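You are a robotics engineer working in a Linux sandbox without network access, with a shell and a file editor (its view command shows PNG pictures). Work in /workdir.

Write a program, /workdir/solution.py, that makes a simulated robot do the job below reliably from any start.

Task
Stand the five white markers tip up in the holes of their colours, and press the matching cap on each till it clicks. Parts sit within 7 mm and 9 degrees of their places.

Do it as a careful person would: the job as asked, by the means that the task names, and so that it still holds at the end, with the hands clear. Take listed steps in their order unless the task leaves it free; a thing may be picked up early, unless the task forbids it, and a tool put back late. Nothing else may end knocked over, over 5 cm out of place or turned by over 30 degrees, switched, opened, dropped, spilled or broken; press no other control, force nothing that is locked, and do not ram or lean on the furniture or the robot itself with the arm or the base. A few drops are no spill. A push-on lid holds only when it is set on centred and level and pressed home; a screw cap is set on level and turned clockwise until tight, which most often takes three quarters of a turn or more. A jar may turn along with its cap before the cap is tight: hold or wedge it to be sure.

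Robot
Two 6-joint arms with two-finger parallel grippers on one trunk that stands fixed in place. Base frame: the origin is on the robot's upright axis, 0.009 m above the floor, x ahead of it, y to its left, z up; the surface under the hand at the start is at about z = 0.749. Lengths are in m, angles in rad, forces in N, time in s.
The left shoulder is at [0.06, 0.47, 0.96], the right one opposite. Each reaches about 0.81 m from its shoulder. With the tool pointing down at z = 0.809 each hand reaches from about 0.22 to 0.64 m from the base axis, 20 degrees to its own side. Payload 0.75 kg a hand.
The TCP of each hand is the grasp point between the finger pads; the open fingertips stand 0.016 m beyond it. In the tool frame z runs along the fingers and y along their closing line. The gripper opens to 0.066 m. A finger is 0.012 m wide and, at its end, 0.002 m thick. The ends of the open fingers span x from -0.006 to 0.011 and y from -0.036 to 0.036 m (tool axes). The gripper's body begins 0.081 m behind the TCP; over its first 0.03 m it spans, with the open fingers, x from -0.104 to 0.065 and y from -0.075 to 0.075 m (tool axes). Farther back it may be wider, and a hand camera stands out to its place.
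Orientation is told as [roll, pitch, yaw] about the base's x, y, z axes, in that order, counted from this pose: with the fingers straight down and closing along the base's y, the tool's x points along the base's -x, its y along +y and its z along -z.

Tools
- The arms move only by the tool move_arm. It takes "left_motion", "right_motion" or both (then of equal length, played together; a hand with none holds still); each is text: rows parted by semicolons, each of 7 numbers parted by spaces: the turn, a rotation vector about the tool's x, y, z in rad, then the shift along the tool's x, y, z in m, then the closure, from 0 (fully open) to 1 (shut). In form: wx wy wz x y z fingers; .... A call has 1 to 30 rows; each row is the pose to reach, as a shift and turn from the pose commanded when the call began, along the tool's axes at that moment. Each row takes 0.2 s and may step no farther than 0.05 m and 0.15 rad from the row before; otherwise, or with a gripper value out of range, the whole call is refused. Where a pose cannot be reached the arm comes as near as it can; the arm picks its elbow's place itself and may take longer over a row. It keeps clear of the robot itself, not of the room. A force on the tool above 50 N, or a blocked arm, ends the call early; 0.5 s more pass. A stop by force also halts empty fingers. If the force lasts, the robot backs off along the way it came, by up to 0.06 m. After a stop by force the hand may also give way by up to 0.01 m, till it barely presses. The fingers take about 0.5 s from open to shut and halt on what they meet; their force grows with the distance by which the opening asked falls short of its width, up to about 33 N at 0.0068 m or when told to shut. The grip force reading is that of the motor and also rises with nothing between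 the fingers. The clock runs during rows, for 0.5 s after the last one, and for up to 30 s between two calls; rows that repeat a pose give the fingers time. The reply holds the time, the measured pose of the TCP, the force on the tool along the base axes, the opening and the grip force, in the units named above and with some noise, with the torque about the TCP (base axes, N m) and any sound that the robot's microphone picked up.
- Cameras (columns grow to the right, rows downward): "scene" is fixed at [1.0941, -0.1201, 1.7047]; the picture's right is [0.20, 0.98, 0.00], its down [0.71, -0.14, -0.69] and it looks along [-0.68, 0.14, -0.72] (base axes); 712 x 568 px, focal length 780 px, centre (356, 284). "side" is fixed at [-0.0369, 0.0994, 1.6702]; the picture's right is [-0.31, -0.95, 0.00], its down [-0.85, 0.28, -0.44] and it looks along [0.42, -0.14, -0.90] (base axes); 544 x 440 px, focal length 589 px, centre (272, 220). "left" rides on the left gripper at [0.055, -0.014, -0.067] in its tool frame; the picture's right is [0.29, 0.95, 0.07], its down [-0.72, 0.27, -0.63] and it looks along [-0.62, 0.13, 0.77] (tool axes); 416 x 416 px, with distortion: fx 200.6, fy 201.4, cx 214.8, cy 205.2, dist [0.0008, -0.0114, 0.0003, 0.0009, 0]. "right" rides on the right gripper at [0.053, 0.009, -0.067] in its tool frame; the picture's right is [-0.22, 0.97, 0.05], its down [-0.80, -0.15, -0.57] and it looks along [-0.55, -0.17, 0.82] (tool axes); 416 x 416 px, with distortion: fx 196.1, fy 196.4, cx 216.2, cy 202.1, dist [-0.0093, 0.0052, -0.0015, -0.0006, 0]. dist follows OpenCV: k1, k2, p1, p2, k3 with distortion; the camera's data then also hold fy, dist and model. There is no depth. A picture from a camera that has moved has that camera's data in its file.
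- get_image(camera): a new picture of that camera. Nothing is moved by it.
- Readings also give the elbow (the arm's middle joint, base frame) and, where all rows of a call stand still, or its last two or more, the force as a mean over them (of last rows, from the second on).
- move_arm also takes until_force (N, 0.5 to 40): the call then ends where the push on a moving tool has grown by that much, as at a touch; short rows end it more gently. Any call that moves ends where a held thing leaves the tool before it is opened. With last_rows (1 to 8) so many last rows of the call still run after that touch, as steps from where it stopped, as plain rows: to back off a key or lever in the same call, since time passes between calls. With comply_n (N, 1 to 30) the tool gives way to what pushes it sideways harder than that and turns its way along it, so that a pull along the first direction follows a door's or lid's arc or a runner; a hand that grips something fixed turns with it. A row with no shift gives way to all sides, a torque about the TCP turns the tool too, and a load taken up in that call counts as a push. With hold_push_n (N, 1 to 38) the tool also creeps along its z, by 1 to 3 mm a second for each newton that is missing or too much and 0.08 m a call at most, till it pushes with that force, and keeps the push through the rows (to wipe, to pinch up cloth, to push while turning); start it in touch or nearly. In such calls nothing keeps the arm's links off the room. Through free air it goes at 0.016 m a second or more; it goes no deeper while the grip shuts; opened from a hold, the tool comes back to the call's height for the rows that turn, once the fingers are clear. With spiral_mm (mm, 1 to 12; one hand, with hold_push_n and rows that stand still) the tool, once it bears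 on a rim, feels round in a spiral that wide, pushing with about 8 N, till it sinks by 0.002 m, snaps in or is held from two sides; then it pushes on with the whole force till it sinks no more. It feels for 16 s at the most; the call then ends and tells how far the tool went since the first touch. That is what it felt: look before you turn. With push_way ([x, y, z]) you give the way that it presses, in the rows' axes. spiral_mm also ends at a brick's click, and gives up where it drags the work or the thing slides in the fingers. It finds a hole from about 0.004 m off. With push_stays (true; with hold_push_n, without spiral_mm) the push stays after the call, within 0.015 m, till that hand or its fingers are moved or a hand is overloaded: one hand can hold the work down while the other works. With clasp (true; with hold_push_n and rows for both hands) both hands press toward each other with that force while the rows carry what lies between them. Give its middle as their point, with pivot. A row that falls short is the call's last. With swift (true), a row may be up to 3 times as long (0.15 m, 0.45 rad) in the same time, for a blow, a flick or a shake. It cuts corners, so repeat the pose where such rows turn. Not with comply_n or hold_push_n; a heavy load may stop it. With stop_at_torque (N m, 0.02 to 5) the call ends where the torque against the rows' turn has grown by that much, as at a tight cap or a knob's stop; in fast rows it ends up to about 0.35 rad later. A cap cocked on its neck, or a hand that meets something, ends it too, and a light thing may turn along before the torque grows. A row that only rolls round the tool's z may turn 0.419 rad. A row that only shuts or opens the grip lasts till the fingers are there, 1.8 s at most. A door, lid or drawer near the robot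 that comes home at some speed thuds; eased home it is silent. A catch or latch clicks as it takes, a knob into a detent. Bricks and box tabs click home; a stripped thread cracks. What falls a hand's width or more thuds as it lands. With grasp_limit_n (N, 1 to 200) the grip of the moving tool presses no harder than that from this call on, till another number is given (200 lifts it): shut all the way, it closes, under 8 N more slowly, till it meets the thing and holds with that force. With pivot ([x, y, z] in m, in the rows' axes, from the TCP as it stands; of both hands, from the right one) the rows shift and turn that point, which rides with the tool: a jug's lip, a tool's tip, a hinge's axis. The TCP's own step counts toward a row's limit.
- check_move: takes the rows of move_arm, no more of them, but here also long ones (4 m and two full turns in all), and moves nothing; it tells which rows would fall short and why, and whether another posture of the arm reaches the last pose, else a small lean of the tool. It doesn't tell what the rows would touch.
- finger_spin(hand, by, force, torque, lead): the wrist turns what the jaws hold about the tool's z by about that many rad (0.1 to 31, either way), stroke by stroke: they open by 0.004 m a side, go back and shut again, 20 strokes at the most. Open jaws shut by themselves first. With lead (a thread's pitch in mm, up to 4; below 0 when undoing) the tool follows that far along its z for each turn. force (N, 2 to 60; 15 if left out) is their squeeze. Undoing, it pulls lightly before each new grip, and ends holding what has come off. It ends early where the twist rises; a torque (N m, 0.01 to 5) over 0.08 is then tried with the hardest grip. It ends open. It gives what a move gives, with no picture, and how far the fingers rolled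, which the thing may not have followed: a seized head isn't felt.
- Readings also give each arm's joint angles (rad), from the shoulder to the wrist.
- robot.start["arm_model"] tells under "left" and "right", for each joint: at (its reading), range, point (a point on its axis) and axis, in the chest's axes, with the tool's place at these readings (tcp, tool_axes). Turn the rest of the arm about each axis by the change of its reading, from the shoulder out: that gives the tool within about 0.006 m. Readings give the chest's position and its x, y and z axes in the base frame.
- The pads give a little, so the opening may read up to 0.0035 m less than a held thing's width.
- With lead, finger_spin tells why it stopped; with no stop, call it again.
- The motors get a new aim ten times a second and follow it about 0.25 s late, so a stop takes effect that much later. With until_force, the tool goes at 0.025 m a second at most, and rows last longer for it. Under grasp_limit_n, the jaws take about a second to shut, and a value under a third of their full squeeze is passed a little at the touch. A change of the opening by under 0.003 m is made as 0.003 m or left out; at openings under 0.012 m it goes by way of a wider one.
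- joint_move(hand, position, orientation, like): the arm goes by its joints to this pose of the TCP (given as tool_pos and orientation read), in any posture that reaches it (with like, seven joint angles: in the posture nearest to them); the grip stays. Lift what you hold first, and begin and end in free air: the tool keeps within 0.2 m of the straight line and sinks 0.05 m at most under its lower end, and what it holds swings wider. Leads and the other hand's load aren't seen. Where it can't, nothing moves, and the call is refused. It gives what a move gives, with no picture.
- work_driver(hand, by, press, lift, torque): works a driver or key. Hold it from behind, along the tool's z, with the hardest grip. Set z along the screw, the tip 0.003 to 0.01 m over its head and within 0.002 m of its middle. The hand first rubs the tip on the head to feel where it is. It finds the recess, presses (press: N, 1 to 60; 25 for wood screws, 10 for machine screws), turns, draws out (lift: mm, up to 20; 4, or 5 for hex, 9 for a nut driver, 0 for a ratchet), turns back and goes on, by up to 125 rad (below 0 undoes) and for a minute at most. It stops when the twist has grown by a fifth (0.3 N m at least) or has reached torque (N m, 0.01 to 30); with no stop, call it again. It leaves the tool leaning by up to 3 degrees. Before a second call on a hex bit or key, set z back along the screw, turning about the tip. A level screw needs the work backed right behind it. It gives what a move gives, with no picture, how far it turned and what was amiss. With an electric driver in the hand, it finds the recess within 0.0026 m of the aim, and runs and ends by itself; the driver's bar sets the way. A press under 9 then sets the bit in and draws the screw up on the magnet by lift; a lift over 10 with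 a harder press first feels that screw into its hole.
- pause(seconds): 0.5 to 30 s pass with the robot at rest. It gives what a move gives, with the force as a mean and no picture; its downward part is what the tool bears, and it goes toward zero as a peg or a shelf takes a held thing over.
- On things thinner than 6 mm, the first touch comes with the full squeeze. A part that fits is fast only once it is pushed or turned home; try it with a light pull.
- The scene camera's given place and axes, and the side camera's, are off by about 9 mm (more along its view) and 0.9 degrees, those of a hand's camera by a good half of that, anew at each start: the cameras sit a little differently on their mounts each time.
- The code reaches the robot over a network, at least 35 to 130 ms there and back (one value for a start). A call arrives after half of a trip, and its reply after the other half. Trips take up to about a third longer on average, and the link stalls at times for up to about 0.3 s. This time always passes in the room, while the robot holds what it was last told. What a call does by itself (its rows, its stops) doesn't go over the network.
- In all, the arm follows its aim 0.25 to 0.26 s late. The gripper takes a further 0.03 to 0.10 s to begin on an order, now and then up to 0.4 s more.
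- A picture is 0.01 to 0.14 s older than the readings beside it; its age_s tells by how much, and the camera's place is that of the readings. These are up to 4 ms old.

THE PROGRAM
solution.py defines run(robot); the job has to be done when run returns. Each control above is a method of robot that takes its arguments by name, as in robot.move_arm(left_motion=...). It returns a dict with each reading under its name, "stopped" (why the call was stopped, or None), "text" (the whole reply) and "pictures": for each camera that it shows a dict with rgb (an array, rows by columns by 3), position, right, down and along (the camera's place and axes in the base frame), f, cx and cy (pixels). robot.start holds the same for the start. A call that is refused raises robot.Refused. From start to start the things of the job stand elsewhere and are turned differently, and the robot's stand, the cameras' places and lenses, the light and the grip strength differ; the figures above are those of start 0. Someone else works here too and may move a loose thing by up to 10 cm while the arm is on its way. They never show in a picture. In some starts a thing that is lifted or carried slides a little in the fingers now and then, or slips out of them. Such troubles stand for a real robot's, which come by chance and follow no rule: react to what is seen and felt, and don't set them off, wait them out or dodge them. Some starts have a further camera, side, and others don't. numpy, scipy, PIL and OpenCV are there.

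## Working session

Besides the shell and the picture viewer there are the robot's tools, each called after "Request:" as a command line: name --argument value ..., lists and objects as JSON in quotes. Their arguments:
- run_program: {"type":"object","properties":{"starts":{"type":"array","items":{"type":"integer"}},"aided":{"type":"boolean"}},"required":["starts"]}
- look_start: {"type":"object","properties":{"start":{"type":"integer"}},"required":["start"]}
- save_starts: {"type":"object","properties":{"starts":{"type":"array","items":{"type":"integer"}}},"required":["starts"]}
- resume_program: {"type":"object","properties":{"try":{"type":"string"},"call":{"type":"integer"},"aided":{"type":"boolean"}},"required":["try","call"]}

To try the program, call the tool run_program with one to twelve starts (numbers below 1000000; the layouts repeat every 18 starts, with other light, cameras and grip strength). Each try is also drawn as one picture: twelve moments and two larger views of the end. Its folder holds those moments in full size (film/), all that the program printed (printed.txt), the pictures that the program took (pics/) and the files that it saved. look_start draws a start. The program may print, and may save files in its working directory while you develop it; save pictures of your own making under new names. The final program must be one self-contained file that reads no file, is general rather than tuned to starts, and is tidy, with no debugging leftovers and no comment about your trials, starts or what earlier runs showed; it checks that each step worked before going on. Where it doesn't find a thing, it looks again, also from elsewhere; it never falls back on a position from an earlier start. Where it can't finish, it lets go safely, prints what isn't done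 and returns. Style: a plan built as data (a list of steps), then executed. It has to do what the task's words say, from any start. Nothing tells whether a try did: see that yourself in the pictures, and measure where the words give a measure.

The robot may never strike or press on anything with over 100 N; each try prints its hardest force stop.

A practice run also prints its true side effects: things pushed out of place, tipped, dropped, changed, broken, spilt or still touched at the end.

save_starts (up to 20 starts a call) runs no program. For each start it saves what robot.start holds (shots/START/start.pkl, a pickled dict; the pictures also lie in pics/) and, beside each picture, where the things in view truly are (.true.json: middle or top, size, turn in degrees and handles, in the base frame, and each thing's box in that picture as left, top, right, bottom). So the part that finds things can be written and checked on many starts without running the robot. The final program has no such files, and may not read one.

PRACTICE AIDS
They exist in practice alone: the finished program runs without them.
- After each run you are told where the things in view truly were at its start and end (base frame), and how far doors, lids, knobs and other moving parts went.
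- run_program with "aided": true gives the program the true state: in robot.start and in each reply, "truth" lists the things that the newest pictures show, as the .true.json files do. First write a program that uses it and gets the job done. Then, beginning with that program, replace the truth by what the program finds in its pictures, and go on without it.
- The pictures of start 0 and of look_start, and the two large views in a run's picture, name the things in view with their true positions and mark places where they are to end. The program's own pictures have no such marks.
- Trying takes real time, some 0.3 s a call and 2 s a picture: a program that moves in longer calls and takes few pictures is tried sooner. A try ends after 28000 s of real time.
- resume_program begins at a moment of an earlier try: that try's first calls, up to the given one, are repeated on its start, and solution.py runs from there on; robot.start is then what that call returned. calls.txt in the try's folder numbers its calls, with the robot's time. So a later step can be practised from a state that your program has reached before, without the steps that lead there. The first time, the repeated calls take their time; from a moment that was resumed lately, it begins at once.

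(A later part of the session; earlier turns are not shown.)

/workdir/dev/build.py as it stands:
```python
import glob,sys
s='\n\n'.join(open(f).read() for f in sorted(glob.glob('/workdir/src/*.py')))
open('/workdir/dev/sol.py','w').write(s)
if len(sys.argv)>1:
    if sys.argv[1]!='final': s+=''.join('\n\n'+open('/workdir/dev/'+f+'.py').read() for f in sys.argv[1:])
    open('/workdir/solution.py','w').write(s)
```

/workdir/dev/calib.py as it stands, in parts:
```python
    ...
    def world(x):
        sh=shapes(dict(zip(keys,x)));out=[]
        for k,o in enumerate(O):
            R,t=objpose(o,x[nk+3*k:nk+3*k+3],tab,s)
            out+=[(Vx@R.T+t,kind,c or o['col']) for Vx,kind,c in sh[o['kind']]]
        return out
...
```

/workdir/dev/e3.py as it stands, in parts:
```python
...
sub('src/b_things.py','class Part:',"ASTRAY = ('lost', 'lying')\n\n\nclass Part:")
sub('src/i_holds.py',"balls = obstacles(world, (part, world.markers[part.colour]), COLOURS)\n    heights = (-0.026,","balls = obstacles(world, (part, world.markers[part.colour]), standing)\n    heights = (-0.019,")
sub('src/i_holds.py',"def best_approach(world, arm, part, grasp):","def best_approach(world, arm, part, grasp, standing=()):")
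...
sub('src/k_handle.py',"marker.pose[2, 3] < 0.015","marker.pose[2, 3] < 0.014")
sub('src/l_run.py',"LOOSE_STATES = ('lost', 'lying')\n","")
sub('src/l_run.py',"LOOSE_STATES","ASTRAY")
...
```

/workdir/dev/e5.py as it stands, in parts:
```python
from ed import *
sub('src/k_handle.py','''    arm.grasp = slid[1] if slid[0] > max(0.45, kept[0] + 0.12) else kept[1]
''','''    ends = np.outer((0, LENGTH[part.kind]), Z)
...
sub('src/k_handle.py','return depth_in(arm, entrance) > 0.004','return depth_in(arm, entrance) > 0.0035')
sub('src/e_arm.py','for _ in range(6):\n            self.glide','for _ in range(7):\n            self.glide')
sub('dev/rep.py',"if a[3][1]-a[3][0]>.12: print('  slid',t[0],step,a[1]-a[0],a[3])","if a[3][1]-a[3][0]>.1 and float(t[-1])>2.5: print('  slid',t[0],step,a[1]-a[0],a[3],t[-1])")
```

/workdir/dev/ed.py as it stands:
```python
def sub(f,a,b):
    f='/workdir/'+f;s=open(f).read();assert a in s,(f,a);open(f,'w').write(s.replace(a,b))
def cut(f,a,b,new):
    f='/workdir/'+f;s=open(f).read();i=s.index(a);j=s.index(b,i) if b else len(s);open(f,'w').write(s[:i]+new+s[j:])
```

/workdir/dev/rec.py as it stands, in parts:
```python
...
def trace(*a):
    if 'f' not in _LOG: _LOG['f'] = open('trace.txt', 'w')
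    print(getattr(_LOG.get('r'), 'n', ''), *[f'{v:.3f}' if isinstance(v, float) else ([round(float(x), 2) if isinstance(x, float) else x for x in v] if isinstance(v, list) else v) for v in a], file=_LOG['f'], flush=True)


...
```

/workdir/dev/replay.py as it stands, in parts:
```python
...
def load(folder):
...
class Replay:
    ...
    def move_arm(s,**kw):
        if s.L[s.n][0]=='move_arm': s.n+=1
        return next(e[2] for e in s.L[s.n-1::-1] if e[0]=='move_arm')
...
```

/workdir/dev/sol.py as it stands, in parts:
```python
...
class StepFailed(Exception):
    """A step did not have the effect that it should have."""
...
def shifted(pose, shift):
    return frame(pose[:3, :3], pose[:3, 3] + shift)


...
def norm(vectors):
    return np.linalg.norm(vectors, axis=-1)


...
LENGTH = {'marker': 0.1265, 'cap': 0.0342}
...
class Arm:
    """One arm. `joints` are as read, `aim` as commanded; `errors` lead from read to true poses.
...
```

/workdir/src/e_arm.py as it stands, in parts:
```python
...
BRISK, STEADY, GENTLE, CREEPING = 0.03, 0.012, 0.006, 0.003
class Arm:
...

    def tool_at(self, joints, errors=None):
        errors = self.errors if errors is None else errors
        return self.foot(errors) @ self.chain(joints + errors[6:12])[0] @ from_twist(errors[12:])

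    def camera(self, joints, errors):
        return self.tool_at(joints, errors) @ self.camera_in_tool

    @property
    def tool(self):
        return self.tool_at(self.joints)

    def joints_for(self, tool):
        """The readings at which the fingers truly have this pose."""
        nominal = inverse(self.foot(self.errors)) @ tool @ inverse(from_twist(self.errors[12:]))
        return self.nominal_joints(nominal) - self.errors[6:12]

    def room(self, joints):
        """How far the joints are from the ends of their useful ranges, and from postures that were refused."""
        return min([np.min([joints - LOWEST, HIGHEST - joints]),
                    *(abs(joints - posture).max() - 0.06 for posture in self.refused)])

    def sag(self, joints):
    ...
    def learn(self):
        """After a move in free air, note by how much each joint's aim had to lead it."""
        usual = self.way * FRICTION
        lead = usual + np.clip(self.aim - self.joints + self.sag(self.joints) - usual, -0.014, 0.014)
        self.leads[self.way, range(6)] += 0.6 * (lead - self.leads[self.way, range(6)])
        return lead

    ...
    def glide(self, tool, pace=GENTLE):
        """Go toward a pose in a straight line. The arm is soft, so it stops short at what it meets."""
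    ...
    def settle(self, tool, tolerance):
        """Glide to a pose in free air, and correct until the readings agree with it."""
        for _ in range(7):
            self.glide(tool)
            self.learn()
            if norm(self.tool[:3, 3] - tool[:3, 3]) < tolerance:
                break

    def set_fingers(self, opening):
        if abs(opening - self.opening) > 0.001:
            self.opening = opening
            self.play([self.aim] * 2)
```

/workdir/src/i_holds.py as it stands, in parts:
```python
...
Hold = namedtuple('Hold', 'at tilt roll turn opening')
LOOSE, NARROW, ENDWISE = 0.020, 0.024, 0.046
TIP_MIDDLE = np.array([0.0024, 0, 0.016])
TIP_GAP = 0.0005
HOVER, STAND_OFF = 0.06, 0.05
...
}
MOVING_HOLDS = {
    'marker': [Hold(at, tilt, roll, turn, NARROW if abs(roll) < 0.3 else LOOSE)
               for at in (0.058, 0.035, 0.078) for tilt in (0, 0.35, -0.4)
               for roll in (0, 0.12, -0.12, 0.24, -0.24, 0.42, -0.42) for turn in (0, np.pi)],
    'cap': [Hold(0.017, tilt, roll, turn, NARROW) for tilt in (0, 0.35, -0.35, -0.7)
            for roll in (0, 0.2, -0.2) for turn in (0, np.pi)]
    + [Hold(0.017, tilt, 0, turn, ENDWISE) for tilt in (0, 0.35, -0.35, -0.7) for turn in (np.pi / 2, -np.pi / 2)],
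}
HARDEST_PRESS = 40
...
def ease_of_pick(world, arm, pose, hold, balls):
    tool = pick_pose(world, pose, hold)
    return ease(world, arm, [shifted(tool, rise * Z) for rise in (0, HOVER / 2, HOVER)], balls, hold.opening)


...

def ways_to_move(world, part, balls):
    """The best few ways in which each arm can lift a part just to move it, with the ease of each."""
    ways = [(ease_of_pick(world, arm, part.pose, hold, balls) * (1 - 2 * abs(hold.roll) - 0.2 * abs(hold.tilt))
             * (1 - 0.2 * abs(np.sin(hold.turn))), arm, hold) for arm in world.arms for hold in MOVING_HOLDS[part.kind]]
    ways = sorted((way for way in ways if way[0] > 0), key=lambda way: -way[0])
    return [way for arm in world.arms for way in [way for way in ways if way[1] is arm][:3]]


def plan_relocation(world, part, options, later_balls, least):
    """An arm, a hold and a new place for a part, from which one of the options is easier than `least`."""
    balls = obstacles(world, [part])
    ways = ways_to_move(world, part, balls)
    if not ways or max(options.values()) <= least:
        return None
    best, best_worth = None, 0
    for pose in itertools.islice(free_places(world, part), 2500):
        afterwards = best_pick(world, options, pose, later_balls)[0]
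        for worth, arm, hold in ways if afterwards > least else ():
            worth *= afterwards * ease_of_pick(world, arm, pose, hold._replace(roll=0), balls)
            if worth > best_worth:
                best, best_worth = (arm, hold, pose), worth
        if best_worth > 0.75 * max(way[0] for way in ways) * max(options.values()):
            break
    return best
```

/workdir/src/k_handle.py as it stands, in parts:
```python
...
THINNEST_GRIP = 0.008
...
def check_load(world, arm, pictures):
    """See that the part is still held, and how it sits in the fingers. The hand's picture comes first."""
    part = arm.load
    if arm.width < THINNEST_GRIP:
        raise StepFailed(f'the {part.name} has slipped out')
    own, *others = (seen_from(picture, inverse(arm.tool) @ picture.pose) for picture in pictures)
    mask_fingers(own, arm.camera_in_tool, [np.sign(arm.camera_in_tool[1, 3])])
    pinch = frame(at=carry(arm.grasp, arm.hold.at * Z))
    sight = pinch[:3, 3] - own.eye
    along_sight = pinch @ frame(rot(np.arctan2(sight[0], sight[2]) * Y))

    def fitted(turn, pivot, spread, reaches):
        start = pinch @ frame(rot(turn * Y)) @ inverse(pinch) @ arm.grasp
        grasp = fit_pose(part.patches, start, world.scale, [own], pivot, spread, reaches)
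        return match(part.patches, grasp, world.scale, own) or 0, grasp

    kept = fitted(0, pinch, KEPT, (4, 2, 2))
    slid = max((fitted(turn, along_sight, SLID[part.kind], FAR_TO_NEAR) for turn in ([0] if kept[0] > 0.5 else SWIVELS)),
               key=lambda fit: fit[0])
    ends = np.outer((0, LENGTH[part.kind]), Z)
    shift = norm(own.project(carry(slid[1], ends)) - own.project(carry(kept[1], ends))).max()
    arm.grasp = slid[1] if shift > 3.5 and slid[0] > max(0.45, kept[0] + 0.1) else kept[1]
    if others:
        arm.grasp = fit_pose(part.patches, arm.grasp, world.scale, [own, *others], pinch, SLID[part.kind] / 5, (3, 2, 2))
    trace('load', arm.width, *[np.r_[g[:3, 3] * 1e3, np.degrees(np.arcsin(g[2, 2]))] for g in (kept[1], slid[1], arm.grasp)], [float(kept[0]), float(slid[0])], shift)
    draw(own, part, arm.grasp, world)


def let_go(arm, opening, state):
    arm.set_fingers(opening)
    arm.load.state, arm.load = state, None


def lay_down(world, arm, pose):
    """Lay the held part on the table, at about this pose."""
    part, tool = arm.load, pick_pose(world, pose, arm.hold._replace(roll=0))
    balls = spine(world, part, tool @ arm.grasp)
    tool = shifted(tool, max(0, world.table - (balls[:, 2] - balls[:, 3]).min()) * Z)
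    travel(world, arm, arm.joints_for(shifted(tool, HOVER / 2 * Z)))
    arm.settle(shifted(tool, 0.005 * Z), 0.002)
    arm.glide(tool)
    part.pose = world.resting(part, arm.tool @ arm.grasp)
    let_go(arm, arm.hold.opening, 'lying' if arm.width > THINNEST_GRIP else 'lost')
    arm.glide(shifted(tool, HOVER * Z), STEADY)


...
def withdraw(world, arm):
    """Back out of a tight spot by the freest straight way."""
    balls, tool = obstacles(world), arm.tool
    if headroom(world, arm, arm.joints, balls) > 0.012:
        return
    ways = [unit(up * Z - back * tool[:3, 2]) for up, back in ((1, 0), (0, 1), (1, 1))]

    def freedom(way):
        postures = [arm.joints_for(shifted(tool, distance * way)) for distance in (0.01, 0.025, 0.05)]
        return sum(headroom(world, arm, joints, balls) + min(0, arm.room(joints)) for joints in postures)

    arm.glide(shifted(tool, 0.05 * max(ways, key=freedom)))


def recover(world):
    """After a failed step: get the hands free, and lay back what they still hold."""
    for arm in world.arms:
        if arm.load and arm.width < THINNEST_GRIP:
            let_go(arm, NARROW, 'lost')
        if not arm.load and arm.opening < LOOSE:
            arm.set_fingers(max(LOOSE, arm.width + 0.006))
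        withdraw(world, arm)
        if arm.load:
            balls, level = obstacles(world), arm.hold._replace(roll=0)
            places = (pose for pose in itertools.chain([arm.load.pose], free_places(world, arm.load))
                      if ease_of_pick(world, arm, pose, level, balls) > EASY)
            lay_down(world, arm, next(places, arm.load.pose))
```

```bash
cd /workdir && cat > solution.py <<'E'
def run(robot):
    def mv(z, opening, rx=0, ry=0, n=3, **kw):
        g = 1 - opening / 0.066
        r = robot.move_arm(left_motion='; '.join(f'{rx*(i+1)/n} {ry*(i+1)/n} 0 0 0 {z*(i+1)/n} {g}' for i in range(n)), **kw)
        print(z, opening, r['left_tool_pos'], r['left_gripper_width'], r['left_finger_force'], r['left_contact_force'], r['stopped'], r['time'])
        return r['left_gripper_width']
    t = robot.start['time']
    if robot.start['left_tool_pos'][1] > 0.12:
        for name, acts in (('down', [(0.006, .046), (-0.006, .046)]),
                           ('wide+down', [(0.006, .066), (0, .066), (-0.006, .066)]),
                           ('roll', [(0.004, .046), (0, .046, 0.12), (0, .046, -0.24), (0, .046, 0.12), (-0.004, .046)])):
            for a in acts: mv(*a)
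            mv(-0.04, .046)
            w = mv(0, .024)
            print(name, 'STUCK' if w > .03 else 'free')
            if w < .03: break
            mv(0.04, .024); mv(0, .046)
    else:
        for lim in (8, 8, 200, 200):
            mv(0, 0, n=2, grasp_limit_n=lim); mv(-0.04, 0); mv(0.038, 0); mv(0, .046, n=2); mv(-0.038, .046)
            w = mv(0, .024, n=2)
            print(lim, 'STUCK' if w > .03 else 'free')
            mv(0, .046, n=2); mv(0.04, .046, n=6)
E
```

```text
(no output)
```

Request:
resume_program --try "019_start216" --call 87

```text
start 216: the program ran to its end; ended at 168 s after 4 calls; force stops 0; side effects: the hand isn't clear of brush marker purple cap; picture: runs/020_start216/film.png
truly, at the start (base frame, m): marker stand middle [0.422, 0.051, 0.773], turned -91.0 degrees; red brush marker middle [0.396, 0.196, 0.757], turned 95.0 degrees; orange brush marker middle [0.375, -0.184, 0.757], turned 72.0 degrees; green brush marker middle [0.348, 0.244, 0.757], turned -75.0 degrees; blue brush marker middle [0.322, 0.007, 0.757], turned 23.0 degrees; purple brush marker middle [0.416, -0.089, 0.757], turned 90.0 degrees; red marker cap middle [0.489, -0.133, 0.757], turned -6.0 degrees; orange marker cap middle [0.338, 0.281, 0.757], turned 30.0 degrees; green marker cap middle [0.281, -0.03, 0.757], turned 123.0 degrees; blue marker cap middle [0.448, 0.27, 0.757], turned -73.0 degrees; purple marker cap middle [0.483, 0.082, 0.757], turned -79.0 degrees; white thumb nut middle [0.388, -0.387, 0.778], turned -80.0 degrees; runner cover middle [0.388, -0.389, 0.765], turned -80.0 degrees; refill middle [0.388, -0.385, 0.761], turned -80.0 degrees; purple runner middle [0.388, -0.389, 0.767], turned -80.0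 degrees; cassette middle [0.486, -0.379, 0.758], turned -88.0 degrees
truly, at the end (base frame, m): marker stand middle [0.422, 0.051, 0.773], turned -91.0 degrees; red brush marker middle [0.396, 0.196, 0.757], turned 95.0 degrees; orange brush marker middle [0.375, -0.184, 0.757], turned 72.0 degrees; green brush marker middle [0.348, 0.244, 0.757], turned -75.0 degrees; blue brush marker middle [0.322, 0.007, 0.757], turned 23.0 degrees; purple brush marker middle [0.416, -0.089, 0.757], turned 90.0 degrees; red marker cap middle [0.489, -0.133, 0.757], turned -6.0 degrees; orange marker cap middle [0.338, 0.281, 0.757], turned 30.0 degrees; green marker cap middle [0.281, -0.03, 0.757], turned 123.0 degrees; blue marker cap middle [0.448, 0.27, 0.757], turned -73.0 degrees; purple marker cap middle [0.533, 0.143, 0.759], turned 101.0 degrees; flower print scrap middle [0.594, 0.302, 0.751], turned -150.0 degrees; grid paper middle [0.69, 0.077, 0.751], turned -91.0 degrees; happy easter strip middle [0.684, 0.048, 0.752], turned -132.0 degrees; light yellow marker middle [0.699, 0.239, 0.759], turned 40.0 degrees; light yellow fine end cap middle [0.652, 0.295, 0.759], turned -140.0 degrees
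0.006 0.046 [0.5323, 0.148, 0.7708] 0.0464 0.2 [-5.3, 2.7, 4.7] None 164.3
-0.006 0.046 [0.5323, 0.1482, 0.7708] 0.0464 0.0 [-3.6, 2.4, 3.2] None 165.6
-0.04 0.046 [0.5301, 0.1528, 0.7933] 0.0464 0.0 [1.1, -0.6, -2.7] None 166.8
0 0.024 [0.5303, 0.153, 0.7953] 0.0243 0.1 [3.0, -3.1, -3.0] None 168.2
down free
```

Request:
resume_program --try "019_start216" --call 78

```text
start 216: the program ran to its end; ended at 194 s after 32 calls; force stops 0; side effects: the hand isn't clear of marker stand; picture: runs/021_start216/film.png
truly, at the start (base frame, m): marker stand middle [0.422, 0.051, 0.773], turned -91.0 degrees; red brush marker middle [0.396, 0.196, 0.757], turned 95.0 degrees; orange brush marker middle [0.375, -0.184, 0.757], turned 72.0 degrees; green brush marker middle [0.348, 0.244, 0.757], turned -75.0 degrees; blue brush marker middle [0.322, 0.007, 0.757], turned 23.0 degrees; purple brush marker middle [0.416, -0.089, 0.757], turned 90.0 degrees; red marker cap middle [0.489, -0.133, 0.757], turned -6.0 degrees; orange marker cap middle [0.338, 0.281, 0.757], turned 30.0 degrees; green marker cap middle [0.281, -0.03, 0.757], turned 123.0 degrees; blue marker cap middle [0.448, 0.27, 0.757], turned -73.0 degrees; purple marker cap middle [0.483, 0.082, 0.757], turned -79.0 degrees; white thumb nut middle [0.388, -0.387, 0.778], turned -80.0 degrees; runner cover middle [0.388, -0.389, 0.765], turned -80.0 degrees; refill middle [0.388, -0.385, 0.761], turned -80.0 degrees; purple runner middle [0.388, -0.389, 0.767], turned -80.0 degrees; cassette middle [0.486, -0.379, 0.758], turned -88.0 degrees
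truly, at the end (base frame, m): marker stand middle [0.422, 0.051, 0.773], turned -91.0 degrees; red brush marker middle [0.396, 0.196, 0.757], turned 95.0 degrees; orange brush marker middle [0.375, -0.184, 0.757], turned 72.0 degrees; green brush marker middle [0.348, 0.244, 0.757], turned -75.0 degrees; blue brush marker middle [0.322, 0.007, 0.757], turned 23.0 degrees; purple brush marker middle [0.416, -0.089, 0.757], turned 90.0 degrees; red marker cap middle [0.489, -0.133, 0.757], turned -6.0 degrees; orange marker cap middle [0.338, 0.281, 0.757], turned 30.0 degrees; green marker cap middle [0.281, -0.03, 0.757], turned 123.0 degrees; blue marker cap middle [0.448, 0.27, 0.757], turned -73.0 degrees; purple marker cap middle [0.484, 0.081, 0.757], turned -81.0 degrees; happy easter strip middle [0.684, 0.048, 0.752], turned -132.0 degrees; grid paper middle [0.69, 0.077, 0.751], turned -91.0 degrees; flower print scrap middle [0.594, 0.302, 0.751], turned -150.0 degrees; grey craft mat middle [0.747, 0.1, 0.75], turned -86.0 degrees; stamped bunny card middle [0.737, 0.162, 0.752], turned -51.0 degrees
0 0 [0.4857, 0.0877, 0.7706] 0.035 7.8 [-4.1, 2.7, 1.3] None 151.2
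-0.04 0 [0.4825, 0.0904, 0.7913] 0.035 8.0 [0.0, -0.2, -2.0] None 152.4
0.038 0 [0.4874, 0.0864, 0.7769] 0.035 7.6 [1.8, -0.7, 1.7] None 153.6
0 0.046 [0.4869, 0.0862, 0.7761] 0.046 0.0 [-0.6, 0.0, 1.1] None 154.8
-0.038 0.046 [0.4825, 0.0909, 0.7919] 0.046 0.0 [1.9, -0.9, -2.8] None 156.1
0 0.024 [0.483, 0.0905, 0.7949] 0.0251 0.1 [0.7, -0.8, -1.4] None 158.1
8 free
0 0.046 [0.483, 0.0905, 0.7949] 0.046 0.0 [1.2, -0.7, -3.2] None 159.3
0.04 0.046 [0.4883, 0.0856, 0.7752] 0.046 0.1 [1.2, 0.0, 0.8] None 161.1
0 0 [0.4875, 0.0864, 0.7728] 0.035 8.0 [2.7, -2.0, 4.8] None 163.0
-0.04 0 [0.483, 0.0904, 0.7911] 0.0346 8.5 [0.9, -0.5, -4.3] None 164.2
0.038 0 [0.488, 0.0859, 0.7764] 0.0346 7.7 [2.1, -1.8, 1.6] None 165.4
0 0.046 [0.4868, 0.0866, 0.7727] 0.0456 0.0 [-6.2, 5.6, 1.2] None 166.6
-0.038 0.046 [0.4834, 0.0899, 0.7913] 0.0456 0.0 [1.8, -1.3, -2.3] None 167.8
0 0.024 [0.4838, 0.0897, 0.7943] 0.0255 0.0 [1.8, -1.7, -2.5] None 170.1
8 free
0 0.046 [0.4838, 0.0897, 0.7943] 0.0464 0.0 [1.4, -1.2, -2.9] None 171.3
0.04 0.046 [0.4882, 0.0859, 0.7746] 0.0464 0.1 [1.7, -0.7, 1.4] None 173.1
0 0 [0.488, 0.0858, 0.7745] 0.0342 28.7 [-6.4, 4.4, 3.7] None 174.3
-0.04 0 [0.4826, 0.0903, 0.7908] 0.0342 28.7 [-0.1, -1.0, -3.5] None 175.6
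0.038 0 [0.488, 0.0858, 0.777] 0.0342 29.0 [1.2, -0.2, 2.3] None 176.8
0 0.046 [0.4877, 0.0854, 0.7767] 0.0464 0.0 [-0.8, 0.5, 1.7] None 178.0
-0.038 0.046 [0.4834, 0.0899, 0.793] 0.0464 0.0 [5.5, -4.0, -2.4] None 179.2
0 0.024 [0.4836, 0.0899, 0.7936] 0.0243 0.0 [2.0, -0.6, -3.1] None 180.4
200 free
0 0.046 [0.4836, 0.0899, 0.7936] 0.0464 0.1 [0.5, -2.7, -3.4] None 181.7
0.04 0.046 [0.488, 0.0857, 0.7752] 0.0464 0.0 [0.5, -0.5, 1.5] None 183.5
0 0 [0.4878, 0.086, 0.7749] 0.0342 29.2 [-6.0, 5.3, 4.1] None 184.7
-0.04 0 [0.4826, 0.0909, 0.7917] 0.0342 29.3 [1.2, -1.0, -4.0] None 185.9
0.038 0 [0.4881, 0.0859, 0.7774] 0.0342 28.7 [-0.6, 0.2, 2.1] None 187.2
0 0.046 [0.487, 0.0862, 0.7739] 0.0464 0.1 [-6.8, 6.4, 1.0] None 188.4
-0.038 0.046 [0.4828, 0.0902, 0.7913] 0.0464 0.1 [1.4, -1.2, -3.0] None 189.6
0 0.024 [0.4827, 0.0902, 0.7939] 0.0243 0.0 [-0.2, -0.3, -2.0] None 190.8
200 free
0 0.046 [0.4841, 0.0894, 0.7941] 0.0464 0.0 [8.4, -6.7, -2.8] None 192.0
0.04 0.046 [0.4879, 0.086, 0.7754] 0.0464 0.1 [1.0, -0.7, 2.2] None 193.9
```

```bash
cd /workdir/dev && python - <<'E'
from ed import *
sub('src/e_arm.py',"""            self.glide(tool)
            self.learn()
            if norm(self.tool[:3, 3] - tool[:3, 3]) < tolerance:
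                break
""","""            self.glide(tool)
            miss = norm(self.tool[:3, 3] - tool[:3, 3])
            if miss > 0.006 and self.blocked:
                raise StepFailed(f'something is in the way of the {self.side} hand')
            self.learn()
            if miss < tolerance or self.blocked:
                break
""")
sub('src/e_arm.py',"""    def joints_for(self, tool):
""","""    @property
    def blocked(self):
        \"\"\"Whether the force on the tool is more than the joints' friction makes it seem.\"\"\"
        return norm(self.force) > 21

    def joints_for(self, tool):
""")
sub('src/i_holds.py',"""for tilt in (0, 0.35, -0.4)
""","""for tilt in (0, 0.35, -0.4, 0.6)
""")
sub('src/i_holds.py',"""    'cap': [Hold(0.017, tilt, roll, turn, NARROW) for tilt in (0, 0.35, -0.35, -0.7)
            for roll in (0, 0.2, -0.2) for turn in (0, np.pi)]
    + [Hold(0.017, tilt, 0, turn, ENDWISE) for tilt in (0, 0.35, -0.35, -0.7) for turn in (np.pi / 2, -np.pi / 2)],
""","""    'cap': [Hold(0.017, tilt, roll, turn, NARROW if abs(roll) < 0.3 else LOOSE)
            for tilt in CAP_TILTS for roll in (0, 0.2, -0.2, 0.35, -0.35) for turn in (0, np.pi)]
    + [Hold(0.017, tilt, 0, turn, ENDWISE) for tilt in CAP_TILTS for turn in (np.pi / 2, -np.pi / 2)],
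""")
sub('src/i_holds.py',"MOVING_HOLDS = {","CAP_TILTS = (0, 0.35, -0.35, 0.6, -0.7, -0.9)\nMOVING_HOLDS = {")
sub('src/i_holds.py',"""    ways = [(ease_of_pick(world, arm, part.pose, hold, balls) * (1 - 2 * abs(hold.roll) - 0.2 * abs(hold.tilt))
             * (1 - 0.2 * abs(np.sin(hold.turn))), arm, hold) for arm in world.arms for hold in MOVING_HOLDS[part.kind]]
""","""    ways = [(ease_of_pick(world, arm, part.pose, hold, balls) * sureness(hold), arm, hold)
            for arm in world.arms for hold in MOVING_HOLDS[part.kind]]
""")
sub('src/i_holds.py',"def ways_to_move(",'''def sureness(hold):
    """A hold is less sure the more the hand leans, and least where a pad can wedge in a cap's mouth."""
    return (1 - 2 * abs(hold.roll)) * (1 - 0.5 * hold.tilt ** 2) * (0.15 if hold.opening == ENDWISE else 1)


def ways_to_move(''')
sub('src/k_handle.py',"""    ends = np.outer((0, LENGTH[part.kind]), Z)
""","""    if max(kept[0], slid[0]) < 0.2:
        raise StepFailed(f'the {part.name} is not seen between the fingers')
    ends = np.outer((0, LENGTH[part.kind]), Z)
""")
sub('src/k_handle.py',"""    arm.set_fingers(opening)
    arm.load.state""","""    arm.set_fingers(opening)
    if arm.width > opening + 0.006:
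        raise StepFailed(f'the {arm.load.name} clings to a finger')
    arm.load.state""")
sub('src/k_handle.py',"""    let_go(arm, arm.hold.opening, 'lying' if arm.width > THINNEST_GRIP else 'lost')
    arm.glide(shifted(tool, HOVER * Z), STEADY)
""","""    state = 'lying' if arm.width > THINNEST_GRIP else 'lost'
    arm.set_fingers(arm.hold.opening)
    if arm.hold.opening == ENDWISE:
        arm.glide(shifted(tool, -0.003 * Z))
    arm.glide(shifted(tool, HOVER * Z), STEADY)
    let_go(arm, NARROW, state)
""")
sub('src/k_handle.py',"balls) > 0.012:\n        return","balls) > 0.012 and not arm.blocked:\n        return")
sub('src/l_run.py',"let_go(arm, NARROW, 'lost')","let_go(arm, arm.hold.opening, 'lost')")
E
python build.py; grep -H "left the tool\|slipped\|thud" ../runs/01*/trace.txt | cut -c1-170
export OMP_NUM_THREADS=1 OPENBLAS_NUM_THREADS=1
(timeout 500 python t_sim.py "[k*60+j for k in range(1,10) for j in (10,28,46)]" > a.txt 2>&1 &) ; timeout 500 python t_sim.py "list(range(0,18))+list(range(96,112))" > b.txt 2>&1; sleep 5; paste -d'|' a.txt b.txt | cut -c1-200
```

```text
../runs/011_start118/trace.txt:80 FAILED stand the blue marker in its hole the blue marker has slipped
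../runs/011_start118/trace.txt:99 FAILED stand the blue marker in its hole the blue marker has slipped
../runs/011_start118/trace.txt:122 FAILED stand the green marker in its hole the green marker has slipped
../runs/011_start118/trace.txt:147 FAILED stand the green marker in its hole the green marker has slipped
../runs/011_start118/trace.txt:184 FAILED stand the orange marker in its hole the orange marker has slipped
../runs/011_start118/trace.txt:206 FAILED stand the orange marker in its hole the orange marker has slipped
../runs/011_start118/trace.txt:227 FAILED stand the purple marker in its hole the purple marker has slipped
../runs/011_start118/trace.txt:249 FAILED stand the purple marker in its hole the purple marker has slipped
../runs/011_start118/trace.txt:329 FAILED stand the blue marker in its hole the blue marker has slipped
../runs/011_start118/trace.txt:351 FAILED stand the blue marker in its hole the blue marker has slipped
../runs/011_start118/trace.txt:374 FAILED stand the green marker in its hole the green marker has slipped
../runs/011_start118/trace.txt:400 FAILED stand the green marker in its hole the green marker has slipped
../runs/011_start118/trace.txt:424 FAILED stand the orange marker in its hole the orange marker has slipped
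../runs/011_start118/trace.txt:445 FAILED stand the orange marker in its hole the orange marker has slipped
../runs/011_start118/trace.txt:467 FAILED stand the purple marker in its hole the purple marker has slipped
../runs/011_start118/trace.txt:489 FAILED stand the purple marker in its hole the purple marker has slipped
../runs/011_start118/trace.txt:562 FAILED stand the blue marker in its hole the blue marker has slipped
../runs/011_start118/trace.txt:584 FAILED stand the blue marker in its hole the blue marker has slipped
../runs/011_start118/trace.txt:608 FAILED stand the green marker in its hole the green marker has slipped
../runs/011_start118/trace.txt:629 FAILED stand the green marker in its hole the green marker has slipped
../runs/011_start118/trace.txt:655 FAILED stand the orange marker in its hole the orange marker has slipped
../runs/011_start118/trace.txt:677 FAILED stand the orange marker in its hole the orange marker has slipped
../runs/011_start118/trace.txt:702 FAILED stand the purple marker in its hole the purple marker has slipped
../runs/012_start118/trace.txt:72 FAILED keep the orange marker within reach the left arm fell short (stopped in row 5 (left hand): the held thing left the tool; the comm
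../runs/013_start116/trace.txt:357 HEARD heard: thud
../runs/013_start116/trace.txt:358 HEARD heard: thud
../runs/013_start117/trace.txt:263 FAILED put the red cap on the right arm fell short (stopped in row 11 (right hand): the held thing left the tool; the commanded pose is
../runs/017_start122/trace.txt:321 HEARD heard: thud
../runs/017_start122/trace.txt:321 FAILED put the purple cap on the left arm fell short (stopped in row 1 (left hand): the held thing left the tool; the commanded pose is
../runs/019_start216/trace.txt:127 HEARD heard: thud
70 10 531 om> pm> oc> rc> gm> bm> pm>  17s|0 0 533 pc> gm> rc> gc>  19s
88 10 539 !purpleM !purpleM rc> !purpleM bm> om> !purpleM !purpleM !purpleM oc> LEFT  16s|1 1 608 bm> rc> bc>  11s
106 nomake|2 2 524 gm> rm> pm> rc> gc> bc>  14s
130 10 531 pm> oc> rc>  13s|3 3 647 gm> om> bc> rc>  15s
148 10 539 om> pm> oc> bm> gm> rm> rc> pc>  18s|4 4 475 pm> rm> om> gm> bm> rc> oc> bc> pc>  15s
166 nomake|5 5 577 pm> rm> rc> pc>  10s
190 10 531 om> !purpleM !purpleM oc> !purpleM !purpleM !purpleM rm> !purpleM rc> LEFT  17s|6 6 596 rm> rc>  9s
208 10 539 pm> oc> rc> bm> om> pm>  16s|7 7 585 om> gm> pc>  10s
226 nomake|8 8 498 om> bm> pm> pc>  10s
250 10 531 om> pm> oc> rm> rc> pc>  16s|9 9 521 om> pm> rc> bc> pc>  10s
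268 10 539 pm> om> oc> rc> bm>  14s|10 10 531 om> pm> oc> rm> rc>  14s
286 nomake|11 11 458 rm> oc> bc>  8s
310 10 531 pm> oc> bm> om> rm> rc> pc>  15s|12 12 522 bm> rc> oc> gc> bc>  9s
328 10 539 pm> oc> om> rm> rc>  12s|13 13 538 bm> rm> gm> pc> rc> oc> bc>  14s
346 nomake|14 nomake
370 10 531 om> pm> oc> bm> rm> pc> rc>  16s|15 15 576 om> gm> bm> rc>  10s
388 10 539 pm> oc> rc> bm> pm> rm>  15s|16 16 503 pm> oc>  8s
406 nomake|17 17 719 rm> rc> oc>  15s
430 10 531 pm> oc> rc> bm> om> rm> oc> pc>  15s|96 0 528 gm> gc> pc>  10s
448 10 539 om> pm> rc> bm> oc> pc>  16s|97 1 617 bm> rc>  11s
466 nomake|98 2 530 om> gm> bm> pm> rc> gc> bc> pc>  14s
490 10 531 om> pm> oc> rc> pm> pc>  17s|99 nomake
508 10 539 om> pm> oc> rc> pm> bc> pc>  14s|100 nomake
526 nomake|101 5 572 rm> pm> rc> pc>  12s
550 10 531 om> pm> oc> bm> rc>  12s|102 6 597 rm> gm> rc> oc>  11s
568 10 539 om> pm> oc> bm> pc> rc>  15s|103 nomake
586 nomake|104 nomake
|105 9 514 bm> bc>  9s
|106 nomake
|107 11 457 rm> rm(1.00,0.29) om>  11s
|108 12 524 rm> rc> oc> gc> bc>  10s
|109 13 536 bm> rm> gm> bc> rc> oc>  14s
|110 14 558 pm> om> gm> bm> rc> oc> gc> bc>  16s
|111 15 573 rm> om> bm> rc>  10s
```

```bash
cd /workdir/dev && python - <<'E'
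from ed import *
sub('src/i_holds.py',"    ways = ways_to_move(world, part, balls)\n    if not","    ways = ways_to_move(world, part, balls) or ways_to_move(world, part, balls - (0, 0, 0, GRAZE))\n    if not")
sub('src/i_holds.py',"TIP_GAP = 0.0005","TIP_GAP, GRAZE = 0.0005, 0.004")
E
cat > m3.py <<'E'
_play = Arm.play
_D = {'n': 0}


def _dropping_play(self, aims, **o):
    rng = _D.setdefault('rng', np.random.default_rng(int(abs(self.joints.sum()) * 1e6)))
    if self.load and self.opening == 0 and self.width > 0.008 and _D['n'] < 5 and rng.random() < 0.007 * len(aims):
        _D['n'] += 1
        _play(self, aims[:rng.integers(len(aims)) + 1])
        pose = self.tool @ self.grasp
        trace('FAILED DROP', self.load.name, pose[:3, 3] * 1e3, pose[:3, 2])
        self.set_fingers(self.width + 0.006); self.set_fingers(0)
        raise StepFailed('test drop')
    _play(self, aims, **o)


Arm.play = _dropping_play
E
cat > m4.py <<'E'
_run2 = run


def run(robot):
    robot.start['pictures'].pop('side', None)
    _run2(robot)
E
python build.py rec m1 m3; python t_sim.py "[88,190]"; for i in $(seq 0 59); do ls ../shots/$i/pics | grep -c "side.png"; done | tr -d '\n'
```

```text
88 10 539 pm> rc> bm> om> oc>  12s
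190 10 531 om> pm> oc> rm> rc>  15s
111111111111111111111111111111111111111111111111111111111111
```

Request:
run_program --starts '[218,219,220,221,222,223]'

```text
start 218: the program ran to its end; ended at 744 s after 588 calls; force stops 0; side effects: none; picture: runs/022_start218/film.png
truly, at the start (base frame, m): marker stand middle [0.4, 0.188, 0.781], turned -84.0 degrees; red brush marker middle [0.359, 0.041, 0.765], turned -85.0 degrees; orange brush marker middle [0.368, -0.01, 0.765], turned 82.0 degrees; green brush marker middle [0.214, 0.258, 0.765], turned 8.0 degrees; blue brush marker middle [0.341, 0.424, 0.765], turned -99.0 degrees; purple brush marker middle [0.328, 0.324, 0.765], turned -70.0 degrees; red marker cap middle [0.269, 0.099, 0.765], turned -90.0 degrees; orange marker cap middle [0.312, -0.055, 0.765], turned -35.0 degrees; green marker cap middle [0.333, 0.223, 0.765], turned -54.0 degrees; blue marker cap middle [0.229, 0.147, 0.765], turned 159.0 degrees; purple marker cap middle [0.282, 0.202, 0.765], turned 10.0 degrees; white thumb nut middle [0.326, -0.319, 0.787], turned -37.0 degrees; runner cover middle [0.328, -0.32, 0.774], turned -37.0 degrees; refill middle [0.324, -0.317, 0.769], turned -37.0 degrees; purple runner middle [0.328, -0.32, 0.776], turned -37.0 degrees; cassette middle [0.39, -0.213, 0.766], turned -22.0 degrees
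truly, at the end (base frame, m): marker stand middle [0.398, 0.188, 0.781], turned -83.0 degrees; red brush marker middle [0.388, 0.266, 0.83], turned -77.0 degrees; orange brush marker middle [0.394, 0.228, 0.83], turned -84.0 degrees; green brush marker middle [0.399, 0.188, 0.83], turned -83.0 degrees; blue brush marker middle [0.404, 0.149, 0.83], turned -85.0 degrees; purple brush marker middle [0.408, 0.11, 0.83], turned 142.0 degrees; red marker cap middle [0.388, 0.266, 0.882], turned -155.0 degrees; orange marker cap middle [0.394, 0.228, 0.882], turned -174.0 degrees; green marker cap middle [0.399, 0.188, 0.882], turned 147.0 degrees; blue marker cap middle [0.404, 0.149, 0.882], turned 170.0 degrees; purple marker cap middle [0.408, 0.11, 0.882], turned -174.0 degrees; white thumb nut middle [0.326, -0.319, 0.787], turned -37.0 degrees; runner cover middle [0.328, -0.32, 0.774], turned -37.0 degrees; refill middle [0.324, -0.317, 0.769], turned -37.0 degrees; purple runner middle [0.328, -0.32, 0.776], turned -37.0 degrees; flower print scrap middle [0.507, 0.466, 0.76], turned -147.0 degrees
truly, parts that move: tape runner roller turns from 0 (shut) to 360 (open) degrees: -0 at the start, -0 to -0 on the way, -0 at the end
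Trying to stand the orange marker in its hole: test drop.
Trying to stand the blue marker in its hole: test drop.
Trying to stand the blue marker in its hole: test drop.
Trying to stand the purple marker in its hole: test drop.
Trying to stand the purple marker in its hole: the purple marker is no longer where it was.
All five markers stand in their holes, capped.

start 219: the program ran to its end; ended at 1095 s after 815 calls; force stops 0; side effects: none; picture: runs/022_start219/film.png
truly, at the start (base frame, m): marker stand middle [0.517, 0.137, 0.776], turned -16.0 degrees; red brush marker middle [0.366, 0.092, 0.759], turned -174.0 degrees; orange brush marker middle [0.418, -0.053, 0.759], turned -71.0 degrees; green brush marker middle [0.462, 0.062, 0.759], turned -93.0 degrees; blue brush marker middle [0.42, 0.293, 0.759], turned -85.0 degrees; purple brush marker middle [0.416, 0.25, 0.759], turned -84.0 degrees; red marker cap middle [0.525, -0.063, 0.759], turned 139.0 degrees; orange marker cap middle [0.475, 0.431, 0.759], turned 3.0 degrees; green marker cap middle [0.414, 0.368, 0.759], turned -180.0 degrees; blue marker cap middle [0.424, -0.139, 0.759], turned -40.0 degrees; purple marker cap middle [0.319, 0.155, 0.759], turned -151.0 degrees; white thumb nut middle [0.422, -0.299, 0.781], turned -111.0 degrees; runner cover middle [0.421, -0.301, 0.768], turned -111.0 degrees; refill middle [0.423, -0.296, 0.763], turned -111.0 degrees; purple runner middle [0.421, -0.301, 0.769], turned -111.0 degrees; flower print scrap middle [0.619, 0.373, 0.754], turned -146.0 degrees
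truly, at the end (base frame, m): marker stand middle [0.513, 0.147, 0.776], turned -27.0 degrees; red brush marker middle [0.443, 0.182, 0.823], turned 108.0 degrees; orange brush marker middle [0.477, 0.163, 0.823], turned -26.0 degrees; green brush marker middle [0.512, 0.146, 0.824], turned 162.0 degrees; blue brush marker middle [0.547, 0.129, 0.824], turned 164.0 degrees; purple brush marker middle [0.581, 0.112, 0.824], turned 89.0 degrees; red marker cap middle [0.442, 0.182, 0.873], turned 97.0 degrees; orange marker cap middle [0.477, 0.163, 0.874], turned 68.0 degrees; green marker cap middle [0.511, 0.146, 0.874], turned 31.0 degrees; blue marker cap middle [0.546, 0.129, 0.875], turned 118.0 degrees; purple marker cap middle [0.58, 0.112, 0.875], turned 79.0 degrees; white thumb nut middle [0.422, -0.299, 0.781], turned -111.0 degrees; runner cover middle [0.421, -0.301, 0.768], turned -111.0 degrees; refill middle [0.423, -0.296, 0.763], turned -111.0 degrees; purple runner middle [0.421, -0.301, 0.769], turned -111.0 degrees; sky blue brush end cap middle [0.552, 0.571, 0.759], turned 3.0 degrees
truly, parts that move: tape runner roller turns from 0 (shut) to 360 (open) degrees: -0 at the start, -0 to -0 on the way, -0 at the end
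Trying to stand the purple marker in its hole: test drop.
Trying to stand the purple marker in its hole: the purple marker was not found.
Trying to stand the red marker in its hole: test drop.
Trying to stand the orange marker in its hole: test drop.
Trying to stand the orange marker in its hole: test drop.
Trying to stand the green marker in its hole: the green marker is no longer where it was.
Trying to stand the green marker in its hole: test drop.
All five markers stand in their holes, capped.

start 220: the program ran to its end; ended at 1079 s after 763 calls; force stops 0; side effects: none; picture: runs/022_start220/film.png
truly, at the start (base frame, m): marker stand middle [0.46, 0.112, 0.786], turned -87.0 degrees; red brush marker middle [0.473, -0.042, 0.77], turned -95.0 degrees; orange brush marker middle [0.429, 0.24, 0.77], turned -85.0 degrees; green brush marker middle [0.402, 0.269, 0.77], turned -86.0 degrees; blue brush marker middle [0.434, -0.078, 0.77], turned -84.0 degrees; purple brush marker middle [0.388, 0.141, 0.77], turned -161.0 degrees; red marker cap middle [0.337, -0.089, 0.77], turned -48.0 degrees; orange marker cap middle [0.39, 0.001, 0.77], turned 179.0 degrees; green marker cap middle [0.38, 0.347, 0.77], turned -146.0 degrees; blue marker cap middle [0.544, -0.091, 0.77], turned -146.0 degrees; purple marker cap middle [0.349, 0.057, 0.77], turned -132.0 degrees; white thumb nut middle [0.393, -0.359, 0.793], turned -55.0 degrees; runner cover middle [0.395, -0.361, 0.779], turned -55.0 degrees; refill middle [0.392, -0.357, 0.774], turned -55.0 degrees
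truly, at the end (base frame, m): marker stand middle [0.431, 0.114, 0.786], turned -93.0 degrees; red brush marker middle [0.436, 0.194, 0.835], turned -93.0 degrees; orange brush marker middle [0.434, 0.154, 0.835], turned -153.0 degrees; green brush marker middle [0.43, 0.114, 0.835], turned -93.0 degrees; blue brush marker middle [0.429, 0.074, 0.835], turned -82.0 degrees; purple brush marker middle [0.428, 0.034, 0.835], turned -5.0 degrees; red marker cap middle [0.436, 0.194, 0.888], turned 175.0 degrees; orange marker cap middle [0.434, 0.154, 0.888], turned 153.0 degrees; green marker cap middle [0.43, 0.114, 0.888], turned 168.0 degrees; blue marker cap middle [0.429, 0.074, 0.888], turned -172.0 degrees; purple marker cap middle [0.428, 0.034, 0.888], turned -153.0 degrees; white thumb nut middle [0.393, -0.359, 0.793], turned -55.0 degrees; runner cover middle [0.395, -0.361, 0.779], turned -55.0 degrees; refill middle [0.392, -0.357, 0.774], turned -55.0 degrees; purple runner middle [0.395, -0.361, 0.781], turned -55.0 degrees; sky blue brush end cap middle [0.533, 0.533, 0.77], turned 2.0 degrees
truly, parts that move: tape runner roller turns from 0 (shut) to 360 (open) degrees: 0 at the start, 0 to 0 on the way, 0 at the end
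Trying to keep the purple marker within reach: test drop.
Trying to stand the orange marker in its hole: test drop.
Trying to stand the green marker in its hole: test drop.
Trying to stand the green marker in its hole: test drop.
Trying to stand the purple marker in its hole: test drop.
All five markers stand in their holes, capped.

start 221: the program ran to its end; ended at 942 s after 710 calls; force stops 0; side effects: none; picture: runs/022_start221/film.png
truly, at the start (base frame, m): marker stand middle [0.471, 0.019, 0.775], turned -80.0 degrees; red brush marker middle [0.444, -0.109, 0.759], turned -91.0 degrees; orange brush marker middle [0.409, -0.177, 0.759], turned 97.0 degrees; green brush marker middle [0.377, 0.186, 0.759], turned -84.0 degrees; blue brush marker middle [0.424, 0.236, 0.759], turned -95.0 degrees; purple brush marker middle [0.397, 0.066, 0.759], turned -3.0 degrees; red marker cap middle [0.399, -0.067, 0.759], turned 24.0 degrees; orange marker cap middle [0.48, 0.332, 0.759], turned -78.0 degrees; green marker cap middle [0.47, -0.265, 0.759], turned 84.0 degrees; blue marker cap middle [0.321, -0.161, 0.759], turned 104.0 degrees; purple marker cap middle [0.325, 0.08, 0.759], turned 63.0 degrees; white thumb nut middle [0.354, -0.447, 0.782], turned -89.0 degrees; runner cover middle [0.354, -0.449, 0.769], turned -89.0 degrees; refill middle [0.354, -0.444, 0.764], turned -89.0 degrees; purple runner middle [0.354, -0.449, 0.77], turned -89.0 degrees; cassette middle [0.512, -0.397, 0.76], turned -99.0 degrees
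truly, at the end (base frame, m): marker stand middle [0.471, 0.019, 0.775], turned -80.0 degrees; red brush marker middle [0.458, 0.095, 0.823], turned 100.0 degrees; orange brush marker middle [0.464, 0.056, 0.823], turned -84.0 degrees; green brush marker middle [0.47, 0.018, 0.823], turned 11.0 degrees; blue brush marker middle [0.478, -0.02, 0.823], turned -89.0 degrees; purple brush marker middle [0.485, -0.057, 0.823], turned -82.0 degrees; red marker cap middle [0.458, 0.095, 0.873], turned -117.0 degrees; orange marker cap middle [0.464, 0.056, 0.873], turned -176.0 degrees; green marker cap middle [0.47, 0.018, 0.873], turned -143.0 degrees; blue marker cap middle [0.478, -0.02, 0.873], turned -161.0 degrees; purple marker cap middle [0.485, -0.057, 0.873], turned 180.0 degrees; white thumb nut middle [0.354, -0.447, 0.782], turned -89.0 degrees; runner cover middle [0.354, -0.449, 0.769], turned -89.0 degrees; refill middle [0.354, -0.444, 0.764], turned -89.0 degrees; purple runner middle [0.354, -0.449, 0.77], turned -89.0 degrees; cassette middle [0.512, -0.397, 0.76], turned -99.0 degrees
Trying to stand the red marker in its hole: test drop.
Trying to stand the red marker in its hole: test drop.
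Trying to stand the green marker in its hole: test drop.
Trying to stand the purple marker in its hole: the purple marker is no longer where it was.
Trying to stand the purple marker in its hole: test drop.
Trying to stand the red marker in its hole: test drop.
All five markers stand in their holes, capped.

start 222: the program ran to its end; ended at 1040 s after 697 calls; force stops 0; side effects: none; picture: runs/022_start222/film.png
truly, at the start (base frame, m): marker stand middle [0.433, 0.219, 0.791], turned -174.0 degrees; red brush marker middle [0.365, 0.274, 0.773], turned -98.0 degrees; orange brush marker middle [0.395, 0.339, 0.773], turned -92.0 degrees; green brush marker middle [0.403, 0.02, 0.773], turned 90.0 degrees; blue brush marker middle [0.257, 0.135, 0.773], turned -179.0 degrees; purple brush marker middle [0.388, -0.037, 0.773], turned 82.0 degrees; red marker cap middle [0.455, 0.078, 0.773], turned -23.0 degrees; orange marker cap middle [0.306, 0.372, 0.773], turned 86.0 degrees; green marker cap middle [0.383, 0.064, 0.773], turned 70.0 degrees; blue marker cap middle [0.46, 0.391, 0.773], turned 99.0 degrees; purple marker cap middle [0.382, -0.097, 0.773], turned 111.0 degrees; flower print scrap middle [0.579, 0.401, 0.768], turned -152.0 degrees; light yellow fine end cap middle [0.636, 0.393, 0.776], turned -142.0 degrees; sky blue brush end cap middle [0.493, 0.567, 0.773], turned -1.0 degrees; trial print card middle [0.622, 0.452, 0.769], turned -16.0 degrees; white thumb nut middle [0.371, -0.326, 0.797], turned -64.0 degrees
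truly, at the end (base frame, m): marker stand middle [0.433, 0.219, 0.791], turned -174.0 degrees; red brush marker middle [0.511, 0.226, 0.841], turned -180.0 degrees; orange brush marker middle [0.472, 0.222, 0.841], turned 97.0 degrees; green brush marker middle [0.431, 0.218, 0.84], turned -174.0 degrees; blue brush marker middle [0.392, 0.214, 0.84], turned -171.0 degrees; purple brush marker middle [0.353, 0.211, 0.839], turned -171.0 degrees; red marker cap middle [0.511, 0.226, 0.893], turned 98.0 degrees; orange marker cap middle [0.472, 0.246, 0.833], turned 96.0 degrees; green marker cap middle [0.43, 0.218, 0.892], turned 83.0 degrees; blue marker cap middle [0.391, 0.214, 0.892], turned 120.0 degrees; purple marker cap middle [0.352, 0.211, 0.893], turned -103.0 degrees; white thumb nut middle [0.371, -0.326, 0.797], turned -64.0 degrees; runner cover middle [0.371, -0.328, 0.783], turned -64.0 degrees; refill middle [0.369, -0.323, 0.778], turned -64.0 degrees; purple runner middle [0.371, -0.328, 0.785], turned -64.0 degrees; cassette middle [0.49, -0.302, 0.774], turned -110.0 degrees
truly, parts that move: tape runner roller turns from 0 (shut) to 360 (open) degrees: 0 at the start, 0 to 0 on the way, 0 at the end
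Trying to stand the orange marker in its hole: test drop.
Trying to put the orange cap on: test drop.
Trying to put the orange cap on: the orange cap was not found.
Trying to put the purple cap on: test drop.
Trying to put the purple cap on: the purple cap was not found.
Trying to put the orange cap on: the orange cap was not found.
Trying to put the orange cap on: the orange cap was not found.
Trying to put the purple cap on: the purple cap was not found.
Trying to put the purple cap on: the purple cap was not found.
Trying to put the orange cap on: the orange cap was not found.
Trying to put the orange cap on: the orange cap was not found.
Trying to put the purple cap on: the purple cap was not found.
Trying to put the purple cap on: the purple cap was not found.
Not in place: orange cap, purple cap.

start 223: the program ran to its end; ended at 867 s after 662 calls; force stops 0; side effects: none; picture: runs/022_start223/film.png
truly, at the start (base frame, m): marker stand middle [0.495, 0.025, 0.792], turned -91.0 degrees; red brush marker middle [0.305, -0.007, 0.774], turned 10.0 degrees; orange brush marker middle [0.345, 0.162, 0.774], turned -100.0 degrees; green brush marker middle [0.388, 0.116, 0.774], turned -74.0 degrees; blue brush marker middle [0.354, -0.221, 0.774], turned -103.0 degrees; purple brush marker middle [0.429, -0.163, 0.774], turned 99.0 degrees; red marker cap middle [0.34, 0.237, 0.774], turned 73.0 degrees; orange marker cap middle [0.368, -0.064, 0.774], turned -149.0 degrees; green marker cap middle [0.31, -0.112, 0.774], turned -83.0 degrees; blue marker cap middle [0.37, -0.307, 0.774], turned -147.0 degrees; purple marker cap middle [0.506, 0.156, 0.776], turned -178.0 degrees; white thumb nut middle [0.396, -0.459,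 0.795], turned -124.0 degrees; flower print scrap middle [0.598, 0.238, 0.769], turned -151.0 degrees; runner cover middle [0.395, -0.461, 0.783], turned -124.0 degrees; refill middle [0.397, -0.457, 0.778], turned -124.0 degrees; purple runner middle [0.395, -0.461, 0.784], turned -124.0 degrees
truly, at the end (base frame, m): marker stand middle [0.494, 0.025, 0.792], turned -91.0 degrees; red brush marker middle [0.494, 0.104, 0.841], turned -92.0 degrees; orange brush marker middle [0.493, 0.064, 0.841], turned 0.0 degrees; green brush marker middle [0.493, 0.026, 0.841], turned -92.0 degrees; blue brush marker middle [0.491, -0.014, 0.841], turned -90.0 degrees; purple brush marker middle [0.491, -0.055, 0.841], turned -94.0 degrees; red marker cap middle [0.492, 0.104, 0.893], turned 174.0 degrees; orange marker cap middle [0.491, 0.064, 0.893], turned -136.0 degrees; green marker cap middle [0.491, 0.025, 0.893], turned -158.0 degrees; blue marker cap middle [0.489, -0.014, 0.893], turned -180.0 degrees; purple marker cap middle [0.489, -0.055, 0.893], turned -101.0 degrees; white thumb nut middle [0.396, -0.459, 0.795], turned -124.0 degrees; runner cover middle [0.395, -0.461, 0.783], turned -124.0 degrees; refill middle [0.397, -0.457, 0.778], turned -124.0 degrees; purple runner middle [0.395, -0.461, 0.784], turned -124.0 degrees; cassette middle [0.494, -0.448, 0.775], turned -129.0 degrees
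truly, parts that move: tape runner roller turns from 0 (shut) to 360 (open) degrees: 0 at the start, 0 to 0 on the way, 0 at the end
Trying to stand the red marker in its hole: test drop.
Trying to stand the red marker in its hole: the red marker is no longer where it was.
Trying to stand the orange marker in its hole: test drop.
Trying to stand the orange marker in its hole: the orange marker is no longer where it was.
Trying to stand the red marker in its hole: test drop.
Trying to stand the red marker in its hole: test drop.
Trying to put the red cap on: test drop.
All five markers stand in their holes, capped.
```

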